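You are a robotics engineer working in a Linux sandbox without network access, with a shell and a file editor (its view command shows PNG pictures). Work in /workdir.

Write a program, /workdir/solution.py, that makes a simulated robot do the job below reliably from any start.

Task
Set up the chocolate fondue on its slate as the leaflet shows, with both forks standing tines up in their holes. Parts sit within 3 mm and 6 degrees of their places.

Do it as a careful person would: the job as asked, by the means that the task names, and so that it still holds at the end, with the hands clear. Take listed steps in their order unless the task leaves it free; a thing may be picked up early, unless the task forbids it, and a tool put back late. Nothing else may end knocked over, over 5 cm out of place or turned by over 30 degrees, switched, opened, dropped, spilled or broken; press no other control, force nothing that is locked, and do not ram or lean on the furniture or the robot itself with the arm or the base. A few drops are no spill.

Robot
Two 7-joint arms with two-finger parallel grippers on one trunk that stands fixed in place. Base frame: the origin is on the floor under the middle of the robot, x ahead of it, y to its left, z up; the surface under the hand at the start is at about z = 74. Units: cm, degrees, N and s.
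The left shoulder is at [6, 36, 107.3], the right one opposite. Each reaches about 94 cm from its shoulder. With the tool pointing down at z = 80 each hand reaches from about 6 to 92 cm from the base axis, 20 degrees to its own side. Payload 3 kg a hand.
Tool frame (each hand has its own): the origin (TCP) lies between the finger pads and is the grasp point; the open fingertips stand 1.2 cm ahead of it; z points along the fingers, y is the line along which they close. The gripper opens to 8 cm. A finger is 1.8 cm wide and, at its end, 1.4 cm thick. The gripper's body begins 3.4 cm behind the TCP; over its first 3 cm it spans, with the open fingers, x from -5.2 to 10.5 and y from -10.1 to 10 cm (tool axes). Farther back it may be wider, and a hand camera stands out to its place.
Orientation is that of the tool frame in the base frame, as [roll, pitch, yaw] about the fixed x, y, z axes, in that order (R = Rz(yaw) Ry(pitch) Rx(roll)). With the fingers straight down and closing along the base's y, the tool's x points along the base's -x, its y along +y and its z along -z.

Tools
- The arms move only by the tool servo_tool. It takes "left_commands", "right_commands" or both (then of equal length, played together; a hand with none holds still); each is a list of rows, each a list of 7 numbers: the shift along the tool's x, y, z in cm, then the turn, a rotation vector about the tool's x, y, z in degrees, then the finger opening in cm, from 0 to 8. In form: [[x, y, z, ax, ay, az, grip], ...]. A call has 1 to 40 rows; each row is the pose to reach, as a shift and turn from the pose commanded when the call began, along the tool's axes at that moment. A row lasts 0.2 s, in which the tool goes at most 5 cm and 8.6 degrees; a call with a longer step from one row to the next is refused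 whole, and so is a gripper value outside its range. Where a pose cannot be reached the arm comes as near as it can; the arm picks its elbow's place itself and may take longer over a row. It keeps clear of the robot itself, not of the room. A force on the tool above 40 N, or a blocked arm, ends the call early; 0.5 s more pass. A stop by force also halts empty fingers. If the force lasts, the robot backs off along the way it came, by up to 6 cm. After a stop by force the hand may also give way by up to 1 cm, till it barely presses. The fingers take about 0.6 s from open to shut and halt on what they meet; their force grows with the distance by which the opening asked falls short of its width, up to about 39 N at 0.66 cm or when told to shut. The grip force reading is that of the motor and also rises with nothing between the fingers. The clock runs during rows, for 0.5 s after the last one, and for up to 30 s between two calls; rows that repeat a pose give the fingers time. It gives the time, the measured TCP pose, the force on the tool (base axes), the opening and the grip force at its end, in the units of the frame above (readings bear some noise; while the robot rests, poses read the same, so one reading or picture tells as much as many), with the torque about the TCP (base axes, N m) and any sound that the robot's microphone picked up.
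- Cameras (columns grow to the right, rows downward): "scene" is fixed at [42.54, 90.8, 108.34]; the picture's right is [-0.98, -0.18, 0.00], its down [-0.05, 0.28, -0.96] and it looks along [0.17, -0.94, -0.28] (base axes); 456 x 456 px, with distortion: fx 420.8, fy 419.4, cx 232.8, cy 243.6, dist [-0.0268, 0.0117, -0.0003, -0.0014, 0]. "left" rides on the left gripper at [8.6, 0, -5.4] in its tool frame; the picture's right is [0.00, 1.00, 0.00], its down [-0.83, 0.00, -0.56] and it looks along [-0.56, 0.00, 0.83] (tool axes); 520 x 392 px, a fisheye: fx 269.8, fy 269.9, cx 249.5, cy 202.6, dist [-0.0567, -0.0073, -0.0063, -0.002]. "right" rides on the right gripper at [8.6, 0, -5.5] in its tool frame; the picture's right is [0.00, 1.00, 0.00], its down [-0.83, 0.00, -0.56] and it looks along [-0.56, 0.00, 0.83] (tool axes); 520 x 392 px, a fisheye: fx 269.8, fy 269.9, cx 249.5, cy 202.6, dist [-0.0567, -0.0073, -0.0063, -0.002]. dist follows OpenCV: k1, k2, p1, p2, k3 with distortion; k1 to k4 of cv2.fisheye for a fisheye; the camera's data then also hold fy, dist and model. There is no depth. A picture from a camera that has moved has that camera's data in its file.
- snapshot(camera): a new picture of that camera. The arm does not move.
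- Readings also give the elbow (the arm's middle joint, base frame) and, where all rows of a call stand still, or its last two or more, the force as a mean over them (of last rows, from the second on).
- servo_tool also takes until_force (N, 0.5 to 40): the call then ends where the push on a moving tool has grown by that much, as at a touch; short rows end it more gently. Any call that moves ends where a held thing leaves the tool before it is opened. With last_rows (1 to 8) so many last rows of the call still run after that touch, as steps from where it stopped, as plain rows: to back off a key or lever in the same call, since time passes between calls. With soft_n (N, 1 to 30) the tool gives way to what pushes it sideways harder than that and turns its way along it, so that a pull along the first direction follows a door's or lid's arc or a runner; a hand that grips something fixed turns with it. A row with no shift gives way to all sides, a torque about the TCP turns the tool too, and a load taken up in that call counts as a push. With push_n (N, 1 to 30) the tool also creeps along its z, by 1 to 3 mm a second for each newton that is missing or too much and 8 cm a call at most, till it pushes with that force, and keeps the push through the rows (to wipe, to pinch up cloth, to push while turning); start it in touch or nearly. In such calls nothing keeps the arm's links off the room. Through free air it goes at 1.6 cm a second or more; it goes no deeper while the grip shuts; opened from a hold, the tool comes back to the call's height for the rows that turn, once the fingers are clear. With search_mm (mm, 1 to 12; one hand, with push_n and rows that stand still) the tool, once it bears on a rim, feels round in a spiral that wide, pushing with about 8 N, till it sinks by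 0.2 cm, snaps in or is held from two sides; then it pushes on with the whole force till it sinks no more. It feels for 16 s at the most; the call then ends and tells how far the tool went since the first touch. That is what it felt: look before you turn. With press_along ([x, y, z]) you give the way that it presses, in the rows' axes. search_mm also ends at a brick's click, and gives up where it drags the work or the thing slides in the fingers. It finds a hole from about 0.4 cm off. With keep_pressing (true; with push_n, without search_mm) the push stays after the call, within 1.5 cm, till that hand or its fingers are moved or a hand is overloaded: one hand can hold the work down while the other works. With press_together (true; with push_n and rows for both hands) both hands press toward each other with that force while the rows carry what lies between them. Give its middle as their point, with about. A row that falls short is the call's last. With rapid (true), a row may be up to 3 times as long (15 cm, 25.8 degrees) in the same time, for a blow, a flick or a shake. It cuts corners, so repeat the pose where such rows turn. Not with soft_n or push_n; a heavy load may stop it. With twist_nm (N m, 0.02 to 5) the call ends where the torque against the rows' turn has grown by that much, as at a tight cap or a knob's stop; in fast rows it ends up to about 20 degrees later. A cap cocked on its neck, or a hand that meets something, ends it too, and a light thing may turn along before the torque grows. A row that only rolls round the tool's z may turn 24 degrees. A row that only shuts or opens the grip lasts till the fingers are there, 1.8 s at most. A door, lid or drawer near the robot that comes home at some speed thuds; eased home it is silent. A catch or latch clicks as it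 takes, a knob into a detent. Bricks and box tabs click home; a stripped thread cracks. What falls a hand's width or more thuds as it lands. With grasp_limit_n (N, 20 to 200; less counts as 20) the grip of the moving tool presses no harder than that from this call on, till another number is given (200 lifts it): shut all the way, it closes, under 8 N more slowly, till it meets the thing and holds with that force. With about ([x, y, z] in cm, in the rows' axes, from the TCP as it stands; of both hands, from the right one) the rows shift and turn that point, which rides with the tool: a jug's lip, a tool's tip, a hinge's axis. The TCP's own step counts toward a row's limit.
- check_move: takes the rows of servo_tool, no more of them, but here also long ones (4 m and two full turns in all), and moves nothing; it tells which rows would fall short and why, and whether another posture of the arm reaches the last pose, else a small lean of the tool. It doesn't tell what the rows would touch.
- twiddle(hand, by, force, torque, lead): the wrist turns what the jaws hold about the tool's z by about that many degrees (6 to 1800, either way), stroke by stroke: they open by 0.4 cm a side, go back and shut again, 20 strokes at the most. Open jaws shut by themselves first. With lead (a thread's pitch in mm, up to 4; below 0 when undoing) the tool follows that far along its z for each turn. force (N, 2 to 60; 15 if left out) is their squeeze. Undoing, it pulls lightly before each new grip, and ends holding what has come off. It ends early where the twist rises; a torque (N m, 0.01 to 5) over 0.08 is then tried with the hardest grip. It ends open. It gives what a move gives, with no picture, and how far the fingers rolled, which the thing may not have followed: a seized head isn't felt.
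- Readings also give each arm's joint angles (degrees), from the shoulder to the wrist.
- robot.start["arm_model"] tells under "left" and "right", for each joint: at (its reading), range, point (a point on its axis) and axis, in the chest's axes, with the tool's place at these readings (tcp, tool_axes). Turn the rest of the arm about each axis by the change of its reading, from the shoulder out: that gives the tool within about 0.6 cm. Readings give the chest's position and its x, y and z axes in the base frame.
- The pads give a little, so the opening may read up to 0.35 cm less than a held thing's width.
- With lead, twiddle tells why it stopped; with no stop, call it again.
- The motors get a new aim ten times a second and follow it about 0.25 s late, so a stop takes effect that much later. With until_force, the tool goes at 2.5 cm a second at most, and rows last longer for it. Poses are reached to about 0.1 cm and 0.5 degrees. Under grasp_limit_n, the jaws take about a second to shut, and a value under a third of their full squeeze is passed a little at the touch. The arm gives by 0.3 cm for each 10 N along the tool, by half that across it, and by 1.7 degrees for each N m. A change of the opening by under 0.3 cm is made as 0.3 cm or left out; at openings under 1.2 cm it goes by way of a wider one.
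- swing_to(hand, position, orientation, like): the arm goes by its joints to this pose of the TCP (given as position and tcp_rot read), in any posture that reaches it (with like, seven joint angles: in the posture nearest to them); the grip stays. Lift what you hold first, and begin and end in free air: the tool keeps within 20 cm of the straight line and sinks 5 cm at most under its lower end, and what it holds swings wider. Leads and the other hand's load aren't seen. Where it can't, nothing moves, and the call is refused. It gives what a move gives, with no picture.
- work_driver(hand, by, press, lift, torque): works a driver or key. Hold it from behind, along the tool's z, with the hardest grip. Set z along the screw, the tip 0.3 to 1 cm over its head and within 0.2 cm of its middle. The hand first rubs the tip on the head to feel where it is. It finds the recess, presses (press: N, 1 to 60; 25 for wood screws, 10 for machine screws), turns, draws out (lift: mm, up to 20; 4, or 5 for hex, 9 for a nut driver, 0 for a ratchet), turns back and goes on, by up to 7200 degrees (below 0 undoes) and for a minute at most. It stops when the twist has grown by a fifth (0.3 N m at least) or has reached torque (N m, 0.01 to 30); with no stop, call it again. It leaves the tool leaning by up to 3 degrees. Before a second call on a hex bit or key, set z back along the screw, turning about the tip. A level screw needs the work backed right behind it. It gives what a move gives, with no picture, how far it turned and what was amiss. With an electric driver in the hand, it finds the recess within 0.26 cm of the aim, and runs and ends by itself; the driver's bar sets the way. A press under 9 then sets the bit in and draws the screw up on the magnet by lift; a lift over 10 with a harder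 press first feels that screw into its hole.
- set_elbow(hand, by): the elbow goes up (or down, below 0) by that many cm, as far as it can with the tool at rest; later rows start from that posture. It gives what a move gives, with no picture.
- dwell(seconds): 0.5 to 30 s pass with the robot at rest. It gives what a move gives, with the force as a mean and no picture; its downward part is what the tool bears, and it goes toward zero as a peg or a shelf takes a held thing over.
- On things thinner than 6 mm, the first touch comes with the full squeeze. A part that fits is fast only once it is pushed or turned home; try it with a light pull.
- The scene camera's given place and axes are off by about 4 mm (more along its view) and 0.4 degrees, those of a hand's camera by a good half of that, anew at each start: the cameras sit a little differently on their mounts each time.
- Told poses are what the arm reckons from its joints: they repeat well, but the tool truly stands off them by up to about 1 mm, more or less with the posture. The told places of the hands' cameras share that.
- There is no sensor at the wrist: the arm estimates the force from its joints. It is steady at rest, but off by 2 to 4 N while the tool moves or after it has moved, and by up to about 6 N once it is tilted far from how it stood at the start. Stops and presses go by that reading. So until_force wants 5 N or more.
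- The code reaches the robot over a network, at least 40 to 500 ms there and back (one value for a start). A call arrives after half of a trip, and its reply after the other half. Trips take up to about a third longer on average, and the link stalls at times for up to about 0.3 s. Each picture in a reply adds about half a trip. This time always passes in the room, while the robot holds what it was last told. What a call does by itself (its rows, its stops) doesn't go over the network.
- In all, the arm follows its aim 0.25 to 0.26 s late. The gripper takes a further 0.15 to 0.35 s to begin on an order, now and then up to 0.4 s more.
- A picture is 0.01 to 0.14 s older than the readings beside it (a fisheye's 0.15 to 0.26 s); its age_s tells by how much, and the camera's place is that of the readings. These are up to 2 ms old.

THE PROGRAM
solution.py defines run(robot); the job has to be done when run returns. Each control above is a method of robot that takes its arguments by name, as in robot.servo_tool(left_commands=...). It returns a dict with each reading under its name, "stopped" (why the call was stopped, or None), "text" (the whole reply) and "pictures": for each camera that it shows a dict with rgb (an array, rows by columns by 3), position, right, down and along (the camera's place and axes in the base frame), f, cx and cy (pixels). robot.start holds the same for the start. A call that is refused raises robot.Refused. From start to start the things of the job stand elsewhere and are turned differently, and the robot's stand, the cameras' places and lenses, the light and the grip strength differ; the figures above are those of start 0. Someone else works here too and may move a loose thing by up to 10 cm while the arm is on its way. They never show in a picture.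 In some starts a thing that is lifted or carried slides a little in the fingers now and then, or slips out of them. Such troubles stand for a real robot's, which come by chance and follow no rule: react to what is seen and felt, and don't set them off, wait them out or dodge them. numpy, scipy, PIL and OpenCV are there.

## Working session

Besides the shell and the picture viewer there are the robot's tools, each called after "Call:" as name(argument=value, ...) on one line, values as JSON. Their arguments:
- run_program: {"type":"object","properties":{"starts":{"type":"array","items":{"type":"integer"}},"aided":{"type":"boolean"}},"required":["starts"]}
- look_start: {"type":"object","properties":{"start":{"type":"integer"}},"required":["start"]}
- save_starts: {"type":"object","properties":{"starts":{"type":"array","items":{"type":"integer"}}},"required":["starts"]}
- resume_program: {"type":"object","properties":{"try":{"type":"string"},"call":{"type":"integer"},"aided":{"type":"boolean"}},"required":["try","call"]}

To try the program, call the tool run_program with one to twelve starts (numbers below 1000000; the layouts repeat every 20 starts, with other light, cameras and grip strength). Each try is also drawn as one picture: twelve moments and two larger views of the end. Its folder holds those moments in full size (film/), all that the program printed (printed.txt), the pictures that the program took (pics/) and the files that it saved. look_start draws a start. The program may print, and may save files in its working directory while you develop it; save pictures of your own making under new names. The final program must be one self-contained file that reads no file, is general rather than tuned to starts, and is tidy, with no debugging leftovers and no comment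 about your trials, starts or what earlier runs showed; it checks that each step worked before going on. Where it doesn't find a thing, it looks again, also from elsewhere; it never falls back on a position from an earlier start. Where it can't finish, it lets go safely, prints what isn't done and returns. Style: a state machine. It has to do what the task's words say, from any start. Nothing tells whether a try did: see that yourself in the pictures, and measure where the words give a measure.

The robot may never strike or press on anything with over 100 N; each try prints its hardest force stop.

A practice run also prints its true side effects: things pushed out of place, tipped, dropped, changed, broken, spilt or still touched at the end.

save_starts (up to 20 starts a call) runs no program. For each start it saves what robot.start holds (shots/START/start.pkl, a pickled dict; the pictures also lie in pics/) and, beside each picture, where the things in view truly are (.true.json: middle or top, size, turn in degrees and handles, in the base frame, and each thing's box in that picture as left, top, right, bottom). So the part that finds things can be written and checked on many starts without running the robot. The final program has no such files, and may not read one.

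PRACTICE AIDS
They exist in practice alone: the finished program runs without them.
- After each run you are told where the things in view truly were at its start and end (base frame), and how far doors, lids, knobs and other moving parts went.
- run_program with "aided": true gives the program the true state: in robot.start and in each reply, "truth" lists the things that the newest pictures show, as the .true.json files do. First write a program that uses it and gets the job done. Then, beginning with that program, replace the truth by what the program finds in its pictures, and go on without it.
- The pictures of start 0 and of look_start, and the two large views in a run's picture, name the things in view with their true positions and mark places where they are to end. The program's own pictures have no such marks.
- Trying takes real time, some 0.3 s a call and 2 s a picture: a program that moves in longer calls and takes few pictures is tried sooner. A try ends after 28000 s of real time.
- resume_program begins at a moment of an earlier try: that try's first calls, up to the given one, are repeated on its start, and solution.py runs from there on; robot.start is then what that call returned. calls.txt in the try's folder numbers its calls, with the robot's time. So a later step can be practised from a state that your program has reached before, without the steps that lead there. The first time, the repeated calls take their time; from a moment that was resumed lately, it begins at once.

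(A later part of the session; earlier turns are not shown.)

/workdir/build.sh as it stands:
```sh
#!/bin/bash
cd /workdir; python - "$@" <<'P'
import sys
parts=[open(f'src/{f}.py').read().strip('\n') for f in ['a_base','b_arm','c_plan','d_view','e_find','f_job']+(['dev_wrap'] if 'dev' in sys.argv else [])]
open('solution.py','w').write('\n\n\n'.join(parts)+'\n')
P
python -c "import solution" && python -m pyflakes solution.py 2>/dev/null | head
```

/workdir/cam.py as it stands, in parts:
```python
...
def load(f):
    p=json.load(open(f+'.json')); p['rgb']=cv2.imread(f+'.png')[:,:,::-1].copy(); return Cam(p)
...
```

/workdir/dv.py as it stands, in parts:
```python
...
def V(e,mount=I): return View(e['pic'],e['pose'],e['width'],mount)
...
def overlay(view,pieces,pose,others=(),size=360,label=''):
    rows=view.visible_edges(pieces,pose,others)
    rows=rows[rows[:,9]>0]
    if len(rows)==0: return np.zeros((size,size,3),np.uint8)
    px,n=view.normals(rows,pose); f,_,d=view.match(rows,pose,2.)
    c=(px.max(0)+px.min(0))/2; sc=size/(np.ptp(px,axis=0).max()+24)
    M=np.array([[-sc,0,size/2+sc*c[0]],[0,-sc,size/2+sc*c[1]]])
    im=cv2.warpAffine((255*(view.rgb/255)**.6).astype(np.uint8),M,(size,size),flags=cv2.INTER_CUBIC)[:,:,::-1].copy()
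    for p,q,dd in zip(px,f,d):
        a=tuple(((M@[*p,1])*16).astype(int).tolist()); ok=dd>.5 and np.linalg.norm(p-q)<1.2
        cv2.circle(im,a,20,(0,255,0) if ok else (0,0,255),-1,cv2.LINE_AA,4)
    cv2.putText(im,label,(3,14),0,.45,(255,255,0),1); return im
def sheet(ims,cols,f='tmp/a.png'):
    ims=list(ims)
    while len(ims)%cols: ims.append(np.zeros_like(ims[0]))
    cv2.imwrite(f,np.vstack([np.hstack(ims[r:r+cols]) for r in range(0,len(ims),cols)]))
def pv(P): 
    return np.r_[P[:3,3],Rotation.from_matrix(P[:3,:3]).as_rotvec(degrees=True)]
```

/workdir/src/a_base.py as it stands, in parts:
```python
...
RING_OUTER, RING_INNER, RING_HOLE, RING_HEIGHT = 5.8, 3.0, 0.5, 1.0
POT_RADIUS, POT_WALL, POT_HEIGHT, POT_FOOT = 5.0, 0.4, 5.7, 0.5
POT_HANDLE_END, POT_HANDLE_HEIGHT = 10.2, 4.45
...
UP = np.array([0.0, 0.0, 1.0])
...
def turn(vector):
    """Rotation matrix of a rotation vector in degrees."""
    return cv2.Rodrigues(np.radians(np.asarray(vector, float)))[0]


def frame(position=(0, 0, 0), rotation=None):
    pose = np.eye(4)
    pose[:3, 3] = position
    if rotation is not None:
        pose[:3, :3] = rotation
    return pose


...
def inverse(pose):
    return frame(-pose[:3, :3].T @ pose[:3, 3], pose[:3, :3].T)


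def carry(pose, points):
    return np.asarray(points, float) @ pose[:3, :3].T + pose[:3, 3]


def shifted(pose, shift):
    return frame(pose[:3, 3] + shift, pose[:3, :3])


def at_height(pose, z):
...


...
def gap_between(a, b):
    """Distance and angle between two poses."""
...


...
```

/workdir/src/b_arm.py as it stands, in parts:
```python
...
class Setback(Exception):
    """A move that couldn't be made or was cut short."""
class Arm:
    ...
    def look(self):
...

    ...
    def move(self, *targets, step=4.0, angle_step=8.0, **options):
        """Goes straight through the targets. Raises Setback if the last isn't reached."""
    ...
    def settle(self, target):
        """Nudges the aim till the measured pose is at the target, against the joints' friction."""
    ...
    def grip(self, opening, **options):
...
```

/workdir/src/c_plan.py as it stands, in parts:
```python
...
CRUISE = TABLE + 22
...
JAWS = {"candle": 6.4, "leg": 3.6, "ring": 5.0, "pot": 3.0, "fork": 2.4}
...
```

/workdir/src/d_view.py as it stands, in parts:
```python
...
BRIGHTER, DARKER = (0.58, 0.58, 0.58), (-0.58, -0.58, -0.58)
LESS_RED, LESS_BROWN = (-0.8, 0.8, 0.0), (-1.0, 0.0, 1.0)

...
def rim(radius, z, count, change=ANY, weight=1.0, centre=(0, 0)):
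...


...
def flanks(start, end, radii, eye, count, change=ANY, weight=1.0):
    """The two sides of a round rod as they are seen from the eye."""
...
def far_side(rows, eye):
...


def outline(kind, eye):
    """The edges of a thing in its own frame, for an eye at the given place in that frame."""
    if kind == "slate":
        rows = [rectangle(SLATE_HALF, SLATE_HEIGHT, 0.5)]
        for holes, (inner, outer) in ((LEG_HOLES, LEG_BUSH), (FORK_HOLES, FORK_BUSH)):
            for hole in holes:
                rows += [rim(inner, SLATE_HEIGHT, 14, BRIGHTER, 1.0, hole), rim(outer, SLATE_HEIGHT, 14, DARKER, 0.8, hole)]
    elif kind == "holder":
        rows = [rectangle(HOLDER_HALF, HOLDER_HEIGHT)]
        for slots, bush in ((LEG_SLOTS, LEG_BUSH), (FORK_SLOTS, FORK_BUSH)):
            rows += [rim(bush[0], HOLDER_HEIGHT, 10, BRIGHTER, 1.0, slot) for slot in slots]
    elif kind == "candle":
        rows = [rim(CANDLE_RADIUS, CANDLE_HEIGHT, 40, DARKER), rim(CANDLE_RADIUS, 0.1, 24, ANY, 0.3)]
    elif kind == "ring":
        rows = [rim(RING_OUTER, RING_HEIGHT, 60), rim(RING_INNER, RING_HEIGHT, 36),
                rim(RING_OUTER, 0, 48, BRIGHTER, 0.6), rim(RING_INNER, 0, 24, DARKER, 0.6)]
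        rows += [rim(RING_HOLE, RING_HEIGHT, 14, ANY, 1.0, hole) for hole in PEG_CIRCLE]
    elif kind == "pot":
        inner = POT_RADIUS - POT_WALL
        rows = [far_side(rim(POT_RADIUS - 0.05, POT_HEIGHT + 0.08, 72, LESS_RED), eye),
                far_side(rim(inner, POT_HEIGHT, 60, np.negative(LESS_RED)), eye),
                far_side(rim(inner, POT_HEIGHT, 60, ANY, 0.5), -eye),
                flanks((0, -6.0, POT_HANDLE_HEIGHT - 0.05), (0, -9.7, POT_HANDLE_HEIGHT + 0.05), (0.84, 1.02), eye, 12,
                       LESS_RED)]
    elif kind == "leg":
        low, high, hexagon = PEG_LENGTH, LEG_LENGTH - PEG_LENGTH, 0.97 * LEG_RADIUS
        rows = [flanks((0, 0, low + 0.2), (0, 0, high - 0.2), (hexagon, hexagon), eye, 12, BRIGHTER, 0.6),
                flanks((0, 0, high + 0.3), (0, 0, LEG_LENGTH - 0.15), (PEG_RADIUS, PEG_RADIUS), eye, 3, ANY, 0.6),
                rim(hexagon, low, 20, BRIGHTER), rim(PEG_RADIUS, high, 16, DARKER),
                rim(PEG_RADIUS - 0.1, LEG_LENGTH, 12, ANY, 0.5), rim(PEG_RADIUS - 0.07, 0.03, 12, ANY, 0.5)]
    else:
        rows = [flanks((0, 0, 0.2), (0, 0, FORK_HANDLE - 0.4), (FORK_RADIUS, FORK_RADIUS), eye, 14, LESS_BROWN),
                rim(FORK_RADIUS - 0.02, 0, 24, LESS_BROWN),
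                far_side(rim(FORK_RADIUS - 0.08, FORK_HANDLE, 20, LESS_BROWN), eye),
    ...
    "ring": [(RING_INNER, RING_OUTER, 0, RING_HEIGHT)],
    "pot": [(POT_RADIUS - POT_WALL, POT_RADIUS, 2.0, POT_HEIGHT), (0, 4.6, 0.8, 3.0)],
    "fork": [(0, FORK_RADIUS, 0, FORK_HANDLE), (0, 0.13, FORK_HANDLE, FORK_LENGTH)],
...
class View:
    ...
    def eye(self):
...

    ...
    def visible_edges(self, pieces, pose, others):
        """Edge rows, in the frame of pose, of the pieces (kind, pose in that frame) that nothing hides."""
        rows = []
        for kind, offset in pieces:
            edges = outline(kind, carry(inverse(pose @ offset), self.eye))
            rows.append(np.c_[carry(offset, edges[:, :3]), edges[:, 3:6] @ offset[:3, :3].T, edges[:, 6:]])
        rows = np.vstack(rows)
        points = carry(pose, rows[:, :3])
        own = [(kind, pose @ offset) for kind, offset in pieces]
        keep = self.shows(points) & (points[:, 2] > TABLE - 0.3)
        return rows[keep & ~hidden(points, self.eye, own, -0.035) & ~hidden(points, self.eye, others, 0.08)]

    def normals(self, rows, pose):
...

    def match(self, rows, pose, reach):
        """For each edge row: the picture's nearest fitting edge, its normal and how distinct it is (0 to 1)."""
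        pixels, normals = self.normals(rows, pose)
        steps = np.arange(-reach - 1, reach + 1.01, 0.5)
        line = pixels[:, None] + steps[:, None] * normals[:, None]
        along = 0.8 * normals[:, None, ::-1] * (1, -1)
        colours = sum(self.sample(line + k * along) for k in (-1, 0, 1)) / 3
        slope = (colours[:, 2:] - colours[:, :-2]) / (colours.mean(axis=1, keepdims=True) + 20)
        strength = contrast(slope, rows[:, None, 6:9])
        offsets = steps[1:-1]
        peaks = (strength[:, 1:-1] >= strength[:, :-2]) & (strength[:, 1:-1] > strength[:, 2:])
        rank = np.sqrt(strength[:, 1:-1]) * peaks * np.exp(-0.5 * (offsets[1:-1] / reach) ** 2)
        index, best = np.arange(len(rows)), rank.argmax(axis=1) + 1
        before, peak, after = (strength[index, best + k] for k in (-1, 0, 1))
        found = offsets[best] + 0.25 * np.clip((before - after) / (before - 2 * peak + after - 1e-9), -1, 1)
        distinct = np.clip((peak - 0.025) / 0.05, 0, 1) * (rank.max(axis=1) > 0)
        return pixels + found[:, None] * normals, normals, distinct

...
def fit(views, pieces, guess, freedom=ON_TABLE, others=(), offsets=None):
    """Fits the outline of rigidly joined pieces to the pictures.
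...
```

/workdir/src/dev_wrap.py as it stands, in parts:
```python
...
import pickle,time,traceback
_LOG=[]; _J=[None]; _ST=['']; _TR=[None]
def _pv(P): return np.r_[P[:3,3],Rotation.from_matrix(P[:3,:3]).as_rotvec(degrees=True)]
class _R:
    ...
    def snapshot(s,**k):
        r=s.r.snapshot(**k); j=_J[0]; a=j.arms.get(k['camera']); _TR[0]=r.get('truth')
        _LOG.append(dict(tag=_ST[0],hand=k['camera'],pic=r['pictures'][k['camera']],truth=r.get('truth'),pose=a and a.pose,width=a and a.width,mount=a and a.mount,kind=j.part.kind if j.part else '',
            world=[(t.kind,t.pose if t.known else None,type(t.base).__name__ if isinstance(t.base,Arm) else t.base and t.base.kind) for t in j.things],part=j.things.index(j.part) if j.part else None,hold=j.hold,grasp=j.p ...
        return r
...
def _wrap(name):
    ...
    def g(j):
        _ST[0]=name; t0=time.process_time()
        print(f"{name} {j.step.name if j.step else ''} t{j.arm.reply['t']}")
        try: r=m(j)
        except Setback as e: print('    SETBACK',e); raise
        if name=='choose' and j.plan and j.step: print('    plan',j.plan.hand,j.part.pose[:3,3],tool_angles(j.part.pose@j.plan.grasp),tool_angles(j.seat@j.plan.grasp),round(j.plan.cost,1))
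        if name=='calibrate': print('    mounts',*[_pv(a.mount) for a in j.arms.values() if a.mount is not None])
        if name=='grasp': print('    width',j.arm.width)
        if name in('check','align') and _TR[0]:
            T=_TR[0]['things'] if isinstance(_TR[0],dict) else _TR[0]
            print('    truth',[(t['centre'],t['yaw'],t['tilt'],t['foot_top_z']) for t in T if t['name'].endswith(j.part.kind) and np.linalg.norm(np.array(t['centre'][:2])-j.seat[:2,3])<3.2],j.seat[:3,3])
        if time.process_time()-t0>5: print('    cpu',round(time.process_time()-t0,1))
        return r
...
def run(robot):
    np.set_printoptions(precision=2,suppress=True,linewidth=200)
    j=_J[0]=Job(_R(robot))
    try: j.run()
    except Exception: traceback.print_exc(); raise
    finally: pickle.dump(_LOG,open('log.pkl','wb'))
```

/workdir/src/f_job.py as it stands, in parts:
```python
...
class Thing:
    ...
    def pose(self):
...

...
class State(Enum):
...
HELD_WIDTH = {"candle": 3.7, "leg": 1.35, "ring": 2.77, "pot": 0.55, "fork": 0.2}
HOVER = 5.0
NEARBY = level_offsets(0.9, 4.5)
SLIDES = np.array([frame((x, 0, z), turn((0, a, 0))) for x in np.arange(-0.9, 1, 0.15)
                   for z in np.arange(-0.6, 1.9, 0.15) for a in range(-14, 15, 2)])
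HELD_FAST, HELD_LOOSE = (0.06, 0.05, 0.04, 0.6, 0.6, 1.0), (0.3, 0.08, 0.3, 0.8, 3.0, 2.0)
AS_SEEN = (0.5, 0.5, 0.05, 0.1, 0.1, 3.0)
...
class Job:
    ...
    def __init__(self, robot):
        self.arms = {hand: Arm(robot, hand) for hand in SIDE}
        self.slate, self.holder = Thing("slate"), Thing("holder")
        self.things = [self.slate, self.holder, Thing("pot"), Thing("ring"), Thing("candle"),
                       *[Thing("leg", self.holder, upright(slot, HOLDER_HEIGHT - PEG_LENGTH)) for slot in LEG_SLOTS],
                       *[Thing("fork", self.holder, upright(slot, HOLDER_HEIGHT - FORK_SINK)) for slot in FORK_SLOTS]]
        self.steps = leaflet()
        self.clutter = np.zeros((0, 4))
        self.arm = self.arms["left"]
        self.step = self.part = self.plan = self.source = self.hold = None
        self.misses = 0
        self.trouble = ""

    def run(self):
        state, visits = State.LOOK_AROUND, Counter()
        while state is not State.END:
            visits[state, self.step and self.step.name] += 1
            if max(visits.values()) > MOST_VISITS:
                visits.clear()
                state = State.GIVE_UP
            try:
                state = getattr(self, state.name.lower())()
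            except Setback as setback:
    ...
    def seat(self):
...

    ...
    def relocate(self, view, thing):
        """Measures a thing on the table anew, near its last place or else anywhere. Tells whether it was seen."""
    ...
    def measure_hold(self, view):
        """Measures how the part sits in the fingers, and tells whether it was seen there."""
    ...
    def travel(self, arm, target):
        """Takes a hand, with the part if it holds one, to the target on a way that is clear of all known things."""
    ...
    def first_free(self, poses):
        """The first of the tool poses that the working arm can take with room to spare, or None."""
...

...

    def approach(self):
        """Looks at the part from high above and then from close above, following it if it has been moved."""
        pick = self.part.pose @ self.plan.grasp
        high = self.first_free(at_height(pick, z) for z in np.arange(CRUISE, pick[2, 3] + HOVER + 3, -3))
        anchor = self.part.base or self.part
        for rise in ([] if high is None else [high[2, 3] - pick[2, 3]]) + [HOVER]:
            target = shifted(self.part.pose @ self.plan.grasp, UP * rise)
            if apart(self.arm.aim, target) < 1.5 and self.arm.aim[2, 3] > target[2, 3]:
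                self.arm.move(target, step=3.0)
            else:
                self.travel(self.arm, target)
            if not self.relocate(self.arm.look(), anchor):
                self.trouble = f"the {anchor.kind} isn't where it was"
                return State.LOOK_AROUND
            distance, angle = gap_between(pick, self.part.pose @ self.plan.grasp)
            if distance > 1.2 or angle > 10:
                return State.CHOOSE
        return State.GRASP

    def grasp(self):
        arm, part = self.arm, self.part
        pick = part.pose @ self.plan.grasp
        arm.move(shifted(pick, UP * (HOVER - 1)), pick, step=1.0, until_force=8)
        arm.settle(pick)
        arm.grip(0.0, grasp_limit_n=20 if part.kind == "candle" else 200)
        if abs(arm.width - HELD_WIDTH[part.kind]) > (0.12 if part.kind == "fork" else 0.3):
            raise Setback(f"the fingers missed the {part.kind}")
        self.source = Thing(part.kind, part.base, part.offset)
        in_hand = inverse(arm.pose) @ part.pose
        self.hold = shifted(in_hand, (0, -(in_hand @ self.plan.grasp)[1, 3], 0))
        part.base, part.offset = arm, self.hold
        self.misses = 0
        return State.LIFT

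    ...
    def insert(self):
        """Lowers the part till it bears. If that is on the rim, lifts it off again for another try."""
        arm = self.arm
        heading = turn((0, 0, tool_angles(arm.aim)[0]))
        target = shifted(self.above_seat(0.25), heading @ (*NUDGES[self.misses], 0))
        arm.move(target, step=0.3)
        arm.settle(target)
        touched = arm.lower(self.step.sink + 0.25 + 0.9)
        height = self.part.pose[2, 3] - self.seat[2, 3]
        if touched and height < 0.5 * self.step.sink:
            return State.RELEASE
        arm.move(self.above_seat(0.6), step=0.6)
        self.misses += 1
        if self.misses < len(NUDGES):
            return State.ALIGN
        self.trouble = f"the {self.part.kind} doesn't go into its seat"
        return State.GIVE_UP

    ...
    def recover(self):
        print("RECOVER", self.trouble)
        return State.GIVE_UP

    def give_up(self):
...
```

View /workdir/tmp/a.png

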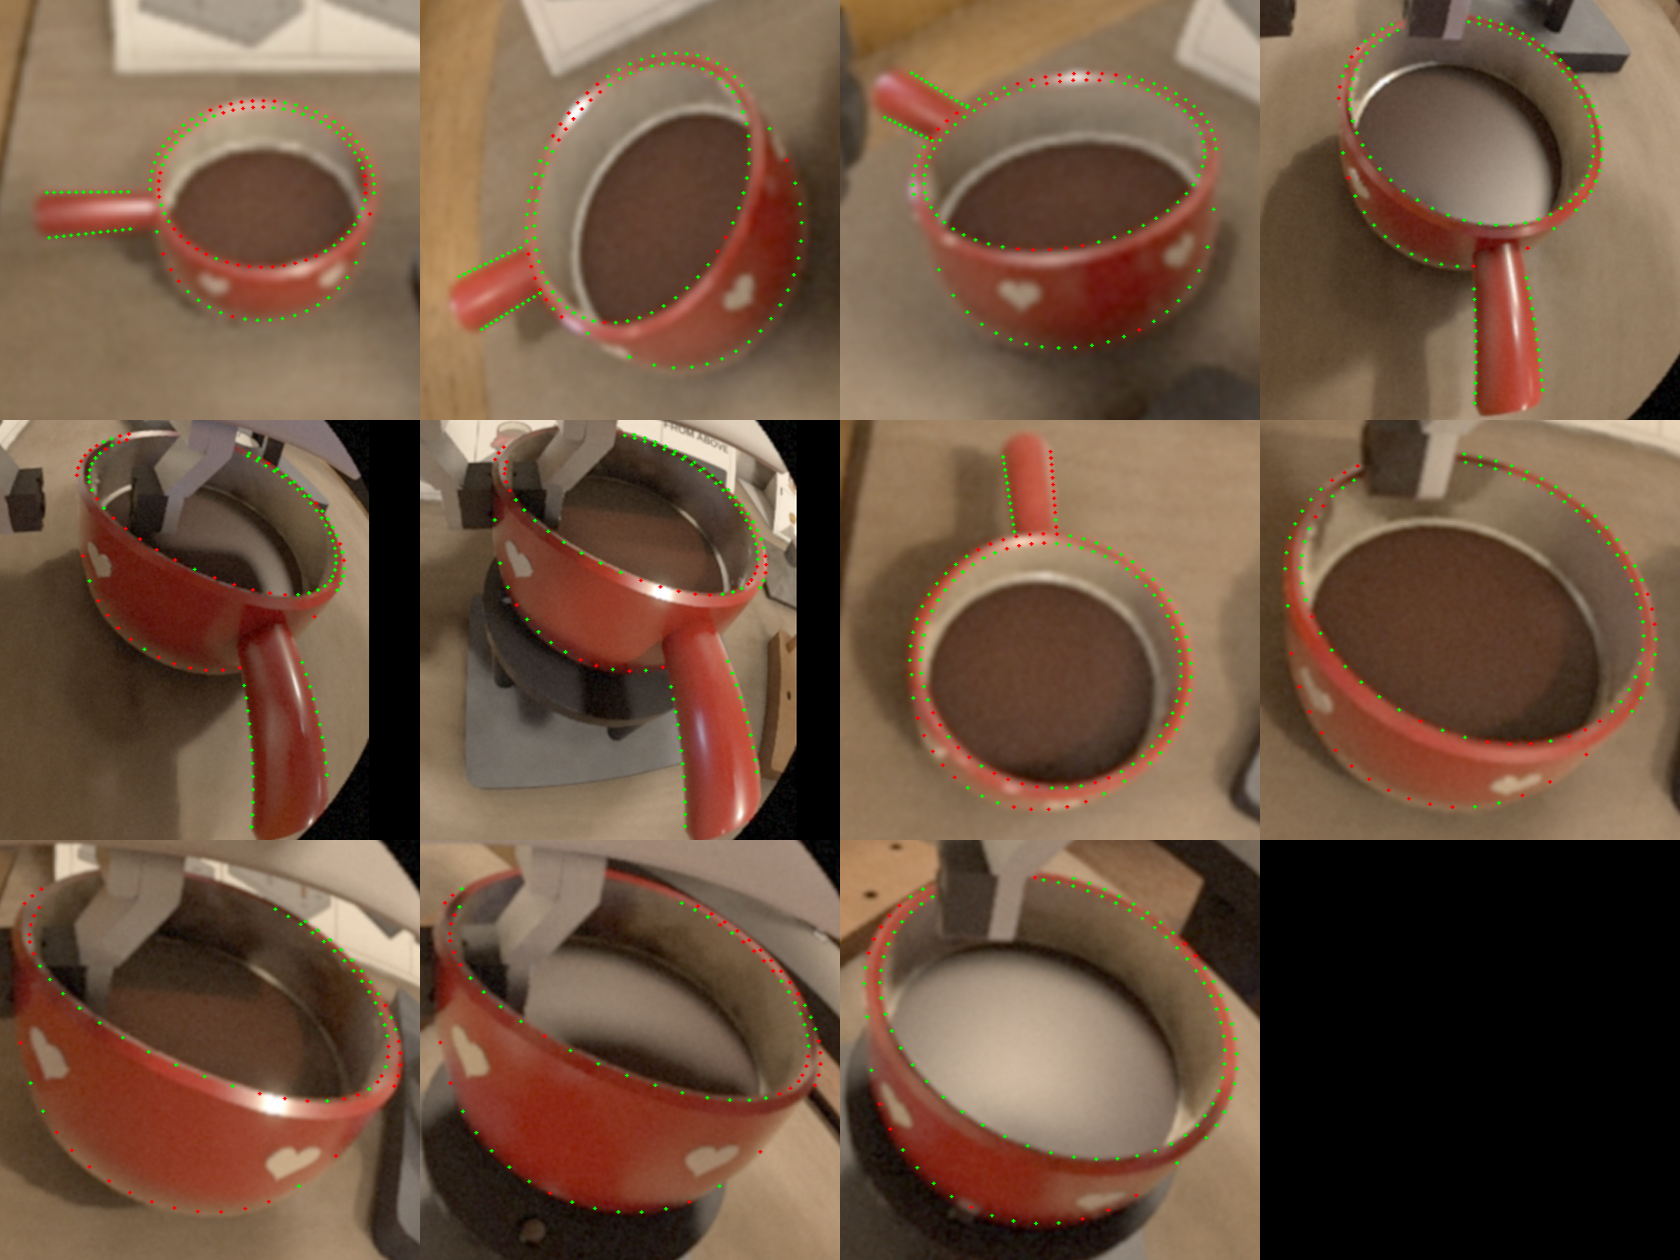

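```bash
cd /workdir && python - <<'E'
def sub(f,a,b):
    s=open(f).read(); assert a in s,(f,a); open(f,'w').write(s.replace(a,b))
sub('src/a_base.py',"5.0, 0.4, 5.7, 0.5","5.0, 0.4, 5.7, 0.7")
f='src/d_view.py'
s=open(f).read()
a=s.index('    elif kind == "pot":\n        inner'); b=s.index('    elif kind == "leg":\n        low')
s=s[:a]+'''    elif kind == "pot":
        rows = [far_side(rim(POT_RADIUS - 0.04, POT_HEIGHT + 0.07, 60, LESS_RED), eye), pot_belly(eye),
                rim(POT_RADIUS - POT_WALL - 0.01, POT_HEIGHT, 60, np.negative(LESS_RED)),
                flanks((0, -6.0, POT_HANDLE_HEIGHT - 0.05), (0, -9.7, POT_HANDLE_HEIGHT + 0.05), (0.84, 1.02), eye, 12,
                       LESS_RED)]
'''+s[b:]
s=s.replace('''def outline(kind, eye):''','''def pot_belly(eye):
    """The contour of the pot's rounded wall."""
    t = np.linspace(0, 1, 40)[:, None]
    profile = (1 - t) ** 2 * (4.9, 5.0) + 2 * t * (1 - t) * (5.0, 1.0) + t ** 2 * (3.65, POT_FOOT)
    rows = rim(1.0, 0.0, 48, LESS_RED, 0.3)
    grazed = np.argmax((profile[:, 0] - rows[:, :2] @ eye[:2, None]) / (eye[2] - profile[:, 1]), axis=1)
    rows[:, :3] = np.c_[rows[:, :2] * profile[grazed, :1], profile[grazed, 1]]
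    return rows[grazed > 0]


def outline(kind, eye):''')
s=s.replace("(-0.8, 0.8, 0.0), (-1.0, 0.0, 1.0)","(-0.8, 0.4, 0.4), (-1.0, 0.0, 1.0)\nSLACK = {\"pot\": 0.05, \"candle\": 0.025}")
s=s.replace('"pot": [(POT_RADIUS - POT_WALL, POT_RADIUS, 2.0, POT_HEIGHT), (0, 4.6, 0.8, 3.0)]','"pot": [(POT_RADIUS - POT_WALL, POT_RADIUS - 0.2, 3.0, POT_HEIGHT - 0.05), (0, 3.9, 1.0, 3.1)]')
s=s.replace('''        """Edge rows, in the frame of pose, of the pieces (kind, pose in that frame) that nothing hides."""''','''        """Edge rows, in the frame of pose, of the pieces (kind, pose in that frame) that nothing hides.

        A further column tells how loosely each is to be taken, as the outline's own errors grow with nearness.
        """''')
s=s.replace('''            rows.append(np.c_[carry(offset, edges[:, :3]), edges[:, 3:6] @ offset[:3, :3].T, edges[:, 6:]])''','''            distance = np.linalg.norm(carry(pose @ offset, edges[:, :3]) - self.eye, axis=1)
            loose = np.hypot(1, 2 * SLACK.get(kind, 0.012) * self.focal[0] / distance)
            rows.append(np.c_[carry(offset, edges[:, :3]), edges[:, 3:6] @ offset[:3, :3].T, edges[:, 6:], loose])''')
s=s.replace('''        pixels, normals = self.normals(rows, pose)
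        steps =''','''        pixels, normals = self.normals(rows, pose)
        normals *= rows[:, 10:]
        steps =''')
s=s.replace("return pixels + found[:, None] * normals, normals, distinct","return pixels + found[:, None] * normals, normals / rows[:, 10:] ** 2, distinct")
open(f,'w').write(s)
sub('dv.py',"for p,q,dd in zip(px,f,d):","for p,q,dd,lo in zip(px,f,d,rows[:,10]):")
sub('dv.py',"np.linalg.norm(p-q)<1.2","np.linalg.norm(p-q)<.9*lo")

f='src/f_job.py'
sub(f,'HOVER = 5.0\n','HOVER = {"candle": 2.8, "leg": 4.5, "ring": 2.4, "pot": 3.4, "fork": 4.6}\n')
sub(f,'''SLIDES = np.array([frame((x, 0, z), turn((0, a, 0))) for x in np.arange(-0.9, 1, 0.15)
                   for z in np.arange(-0.6, 1.9, 0.15) for a in range(-14, 15, 2)])
HELD_FAST, HELD_LOOSE = (0.06, 0.05, 0.04, 0.6, 0.6, 1.0), (0.3, 0.08, 0.3, 0.8, 3.0, 2.0)''','''SLIDES = np.array([frame((0, 0, z), turn((0, a, 0))) for z in np.arange(-0.8, 2.0, 0.1) for a in np.arange(-16, 16, 0.8)])
HELD_FAST, HELD_LOOSE = (0.04, 0.05, 0.03, 0.7, 0.4, 1.0), (0.04, 0.05, 0.3, 0.7, 3.0, 1.0)''')
s=open(f).read()
a=s.index('    def approach(self):'); b=s.index('        arm.grip(0.0, grasp_limit_n')
s=s[:a]+'''    def approach(self):
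        """Comes down onto the part in stages and looks at it at each, since it may be moved meanwhile."""
        arm, anchor = self.arm, self.part.base or self.part
        pick, hover = self.part.pose @ self.plan.grasp, HOVER[self.part.kind]
        high = self.first_free(at_height(pick, z) for z in np.arange(CRUISE, pick[2, 3] + hover + 3, -3))
        rises = [hover, 0.0] if high is None else [high[2, 3] - pick[2, 3], hover, 0.0]
        self.travel(arm, shifted(pick, UP * rises[0]))
        for rise in rises:
            if rise < rises[0]:
                target = shifted(self.part.pose @ self.plan.grasp, UP * rise)
                arm.move(at_height(target, arm.aim[2, 3] - 0.5), target, step=0.8, until_force=7)
            if not self.relocate(arm.look(), anchor):
                raise Setback(f"the {anchor.kind} isn't where it was")
            distance, angle = gap_between(pick, self.part.pose @ self.plan.grasp)
            if distance > (1.5 if rise else 0.4) or angle > 10:
                raise Setback(f"the {anchor.kind} has moved")
            pick = self.part.pose @ self.plan.grasp
        return State.GRASP

    def grasp(self):
        arm, part = self.arm, self.part
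        arm.settle(part.pose @ self.plan.grasp)
'''+s[b:]
s=s.replace('''        height = self.part.pose[2, 3] - self.seat[2, 3]
        if touched and height < 0.5 * self.step.sink:''','''        self.measure_hold(arm.look())
        height = self.part.pose[2, 3] - self.seat[2, 3]
        if touched and height < 0.5 * self.step.sink:''')
s=s.replace('''        print("RECOVER", self.trouble)
        return State.GIVE_UP
''','''        arm = self.arm
        if self.holding and abs(arm.width - HELD_WIDTH[self.part.kind]) > (0.12 if self.part.kind == "fork" else 0.3):
            arm.look()
            arm.move(shifted(arm.aim, UP * 8))
            arm.look()
            self.part.base, self.part.offset = self.source.base, self.source.offset
            return State.GIVE_UP
        if self.holding:
            arm.move(shifted(arm.aim, UP * 2))
            return State.CARRY
        arm.grip(JAWS[self.part.kind] if self.part else 8.0)
        arm.move(at_height(arm.aim, max(arm.aim[2, 3], min(arm.aim[2, 3] + 8, CRUISE))), step=2.0)
        return State.LOOK_AROUND if "isn't where" in self.trouble else State.CHOOSE
''')
open(f,'w').write(s)
sub('src/dev_wrap.py',"if name in('check','align') and _TR[0]:","if name in('check',) and _TR[0]:")
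E
./build.sh dev; cat > t14.py <<'E'
exec(open('dv.py').read())
K=pickle.load(open('runs/006_start0/log.pkl','rb'))
FAST=(0.04, 0.05, 0.03, 0.7, 0.4, 1.0); LOOSE=(0.04, 0.05, 0.3, 0.7, 3.0, 1.0)
SL=np.array([frame((0, 0, z), turn((0, a, 0))) for z in np.arange(-0.8, 2.0, 0.1) for a in np.arange(-16, 16, 0.8)])
ims=[]; hold=None
for k,e in enumerate(K):
    if e['tag'] not in('lift','align'): continue
    if e['tag']=='lift': hold=e['hold']
    v=V(e,e['mount']); oth=[(a,p) for i,(a,p,_) in enumerate(e['world']) if i!=e['part']]; pc=[(e['kind'],hold)]
    a=fit([v],pc,e['pose'],FAST,oth); b=fit([v],pc,e['pose'],LOOSE,oth,SL)
    print(k,e['kind'],round(a.support,2),pv(inverse(e['pose'])@a.pose),round(b.support,2),pv(inverse(e['pose'])@b.pose))
    if e['kind']=='pot': ims.append(overlay(v,pc,a.pose,oth,size=450))
sheet(ims,4)
E
python t14.py
```

```text
10 candle 0.54 [-0.    0.04 -0.   -0.15 -0.09 -0.04] 0.74 [-0.01  0.07  0.02  0.   -2.3   0.01]
11 candle 0.78 [ 0.02  0.07  0.02 -0.3   0.04 -0.08] 0.96 [-0.    0.09  0.09 -0.15 -1.39 -0.03]
12 candle 0.87 [ 0.01  0.08  0.01 -0.33 -0.04 -0.08] 1.0 [-0.    0.09  0.05 -0.18 -1.19 -0.04]
16 leg 0.66 [ 0.    0.07 -0.   -0.48  0.09 -0.01] 0.66 [ 0.    0.07 -0.02 -0.48  0.31 -0.  ]
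17 leg 0.79 [ 0.    0.09 -0.   -0.09  0.04 -0.01] 0.8 [ 0.    0.09 -0.01 -0.1   0.13 -0.01]
18 leg 0.74 [ 0.02  0.09  0.01 -0.22  0.14 -0.01] 0.74 [ 0.    0.09  0.02 -0.23  0.37 -0.01]
22 leg 0.74 [-0.01  0.07 -0.01 -0.26 -0.01  0.07] 0.76 [ 0.    0.07 -0.04 -0.25 -0.1   0.07]
23 leg 0.89 [ 0.02  0.05  0.01 -0.02  0.11  0.  ] 0.88 [ 0.    0.06  0.02 -0.    0.53 -0.  ]
24 leg 0.91 [ 0.02  0.03  0.01  0.2   0.12 -0.06] 0.9 [ 0.    0.03  0.03  0.2   0.46 -0.06]
28 leg 0.66 [ 0.    0.08 -0.   -0.44  0.02  0.24] 0.64 [ 0.    0.08 -0.   -0.44  0.09  0.23]
29 leg 0.75 [ 0.03  0.02  0.01 -0.28  0.19  0.15] 0.74 [-0.    0.02  0.03 -0.25  0.68  0.14]
30 leg 0.77 [ 0.04  0.04  0.02 -0.22  0.17  0.11] 0.81 [-0.    0.04  0.07 -0.26  0.96  0.14]
31 leg 0.72 [ 0.04  0.04  0.02 -0.03  0.16  0.01] 0.76 [-0.    0.03  0.08 -0.17  0.95  0.09]
36 ring 0.83 [-0.03  0.15  0.02 -0.42 -0.27  0.08] 0.82 [-0.03  0.14  0.06 -0.27 -0.65 -0.12]
37 ring 0.82 [-0.01  0.15  0.   -0.26 -0.3   0.25] 0.82 [-0.01  0.13  0.02 -0.23 -0.64  0.07]
38 ring 0.87 [ 0.    0.13  0.03 -0.28 -0.12  0.43] 0.86 [-0.01  0.12  0.05 -0.16 -0.41  0.26]
43 pot 0.73 [ 0.    0.03  0.01 -0.71 -0.09  0.01] 0.76 [-0.    0.01  0.17  0.13 -0.61 -0.21]
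44 pot 0.62 [ 0.01  0.02  0.02 -0.82 -0.14  0.79] 0.59 [-0.   -0.    0.15 -0.11 -0.38  0.26]
45 pot 0.61 [ 0.02  0.02  0.02 -0.7  -0.1   0.97] 0.62 [ 0.   -0.01  0.14 -0.08 -0.31  0.4 ]
46 pot 0.64 [ 0.01  0.01  0.01 -0.7  -0.1   0.68] 0.64 [-0.   -0.    0.13 -0.04 -0.18  0.28]
49 fork 0.87 [ 0.01  0.04  0.   -0.15  0.14  0.05] 0.77 [ 0.    0.01  1.89  0.23 -8.11 -0.04]
50 fork 0.72 [-0.01  0.03 -0.   -0.24 -0.27  0.07] 0.77 [ 0.    0.03  0.19 -0.26 -1.05  0.08]
51 fork 0.82 [ 0.01  0.03  0.   -0.31  0.24  0.1 ] 0.82 [-0.    0.03  0.02 -0.28  0.34  0.09]
54 fork 0.66 [-0.    0.02  0.   -0.18 -0.02  0.  ] 0.58 [ 0.    0.02  1.81 -0.14 -1.78  0.  ]
55 fork 0.78 [ 0.    0.01  0.   -0.08 -0.08  0.  ] 0.83 [ 0.    0.03  0.4  -0.03 -1.47  0.  ]
56 fork 0.73 [ 0.    0.03  0.   -0.14  0.04  0.  ] 0.7 [ 0.    0.03  0.44 -0.15 -0.86  0.  ]
```

View /workdir/tmp/a.png

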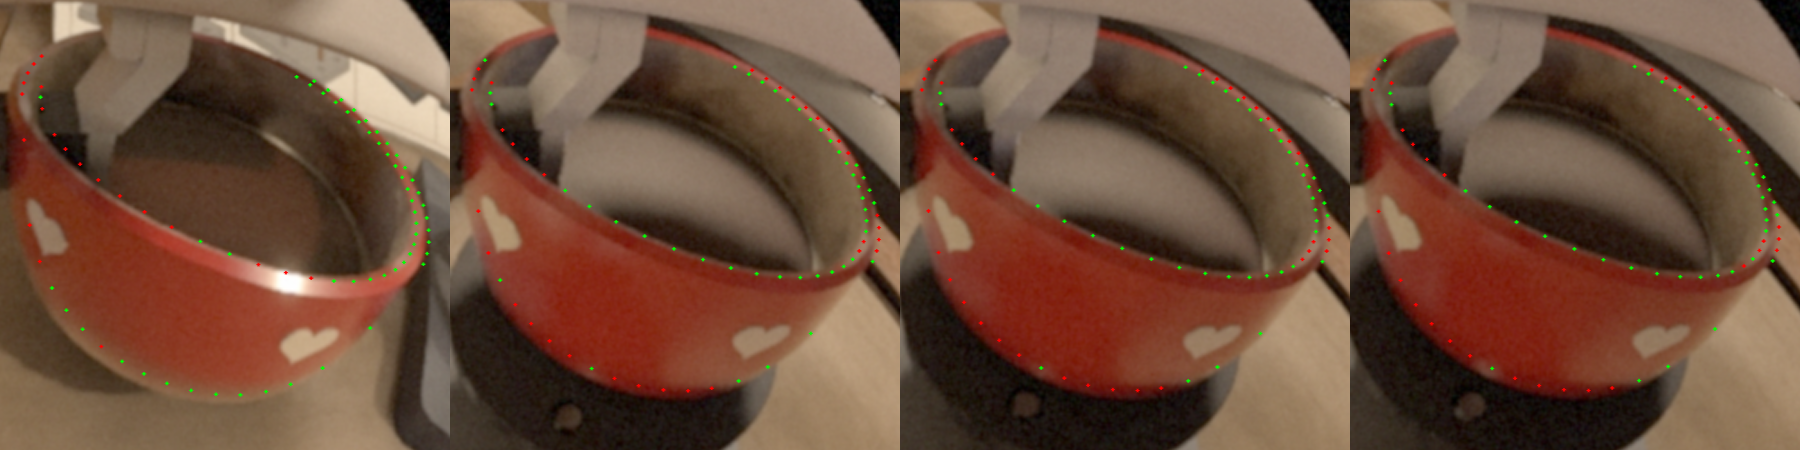

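```bash
cd /workdir && python - <<'E'
def sub(f,a,b):
    s=open(f).read(); assert a in s,(f,a); open(f,'w').write(s.replace(a,b))
f='src/dev_wrap.py'
sub(f,"_LOG=[];","_print=print; _TXT=[]\ndef print(*a,**k):\n    s=' '.join(map(str,a)); _TXT.append(s)\n    if s.startswith(('Not done','The fondue')): _print(s[:150])\n_LOG=[];")
sub(f,"finally: pickle.dump(_LOG,open('log.pkl','wb'))","finally: pickle.dump(_LOG,open('log.pkl','wb')); open('dev.txt','w').write('\\n'.join(_TXT)+'\\n')")
sub(f,"_LOG.append(dict(tag=_ST[0],","_LOG.append(dict(tag=_ST[0],t=a and a.reply['t'],")
E
./build.sh dev; df -h /workdir | tail -1; du -sh runs/006_start0
```

```text
/dev/vda        252G  1.6G   80G   2% /
55M	runs/006_start0
```

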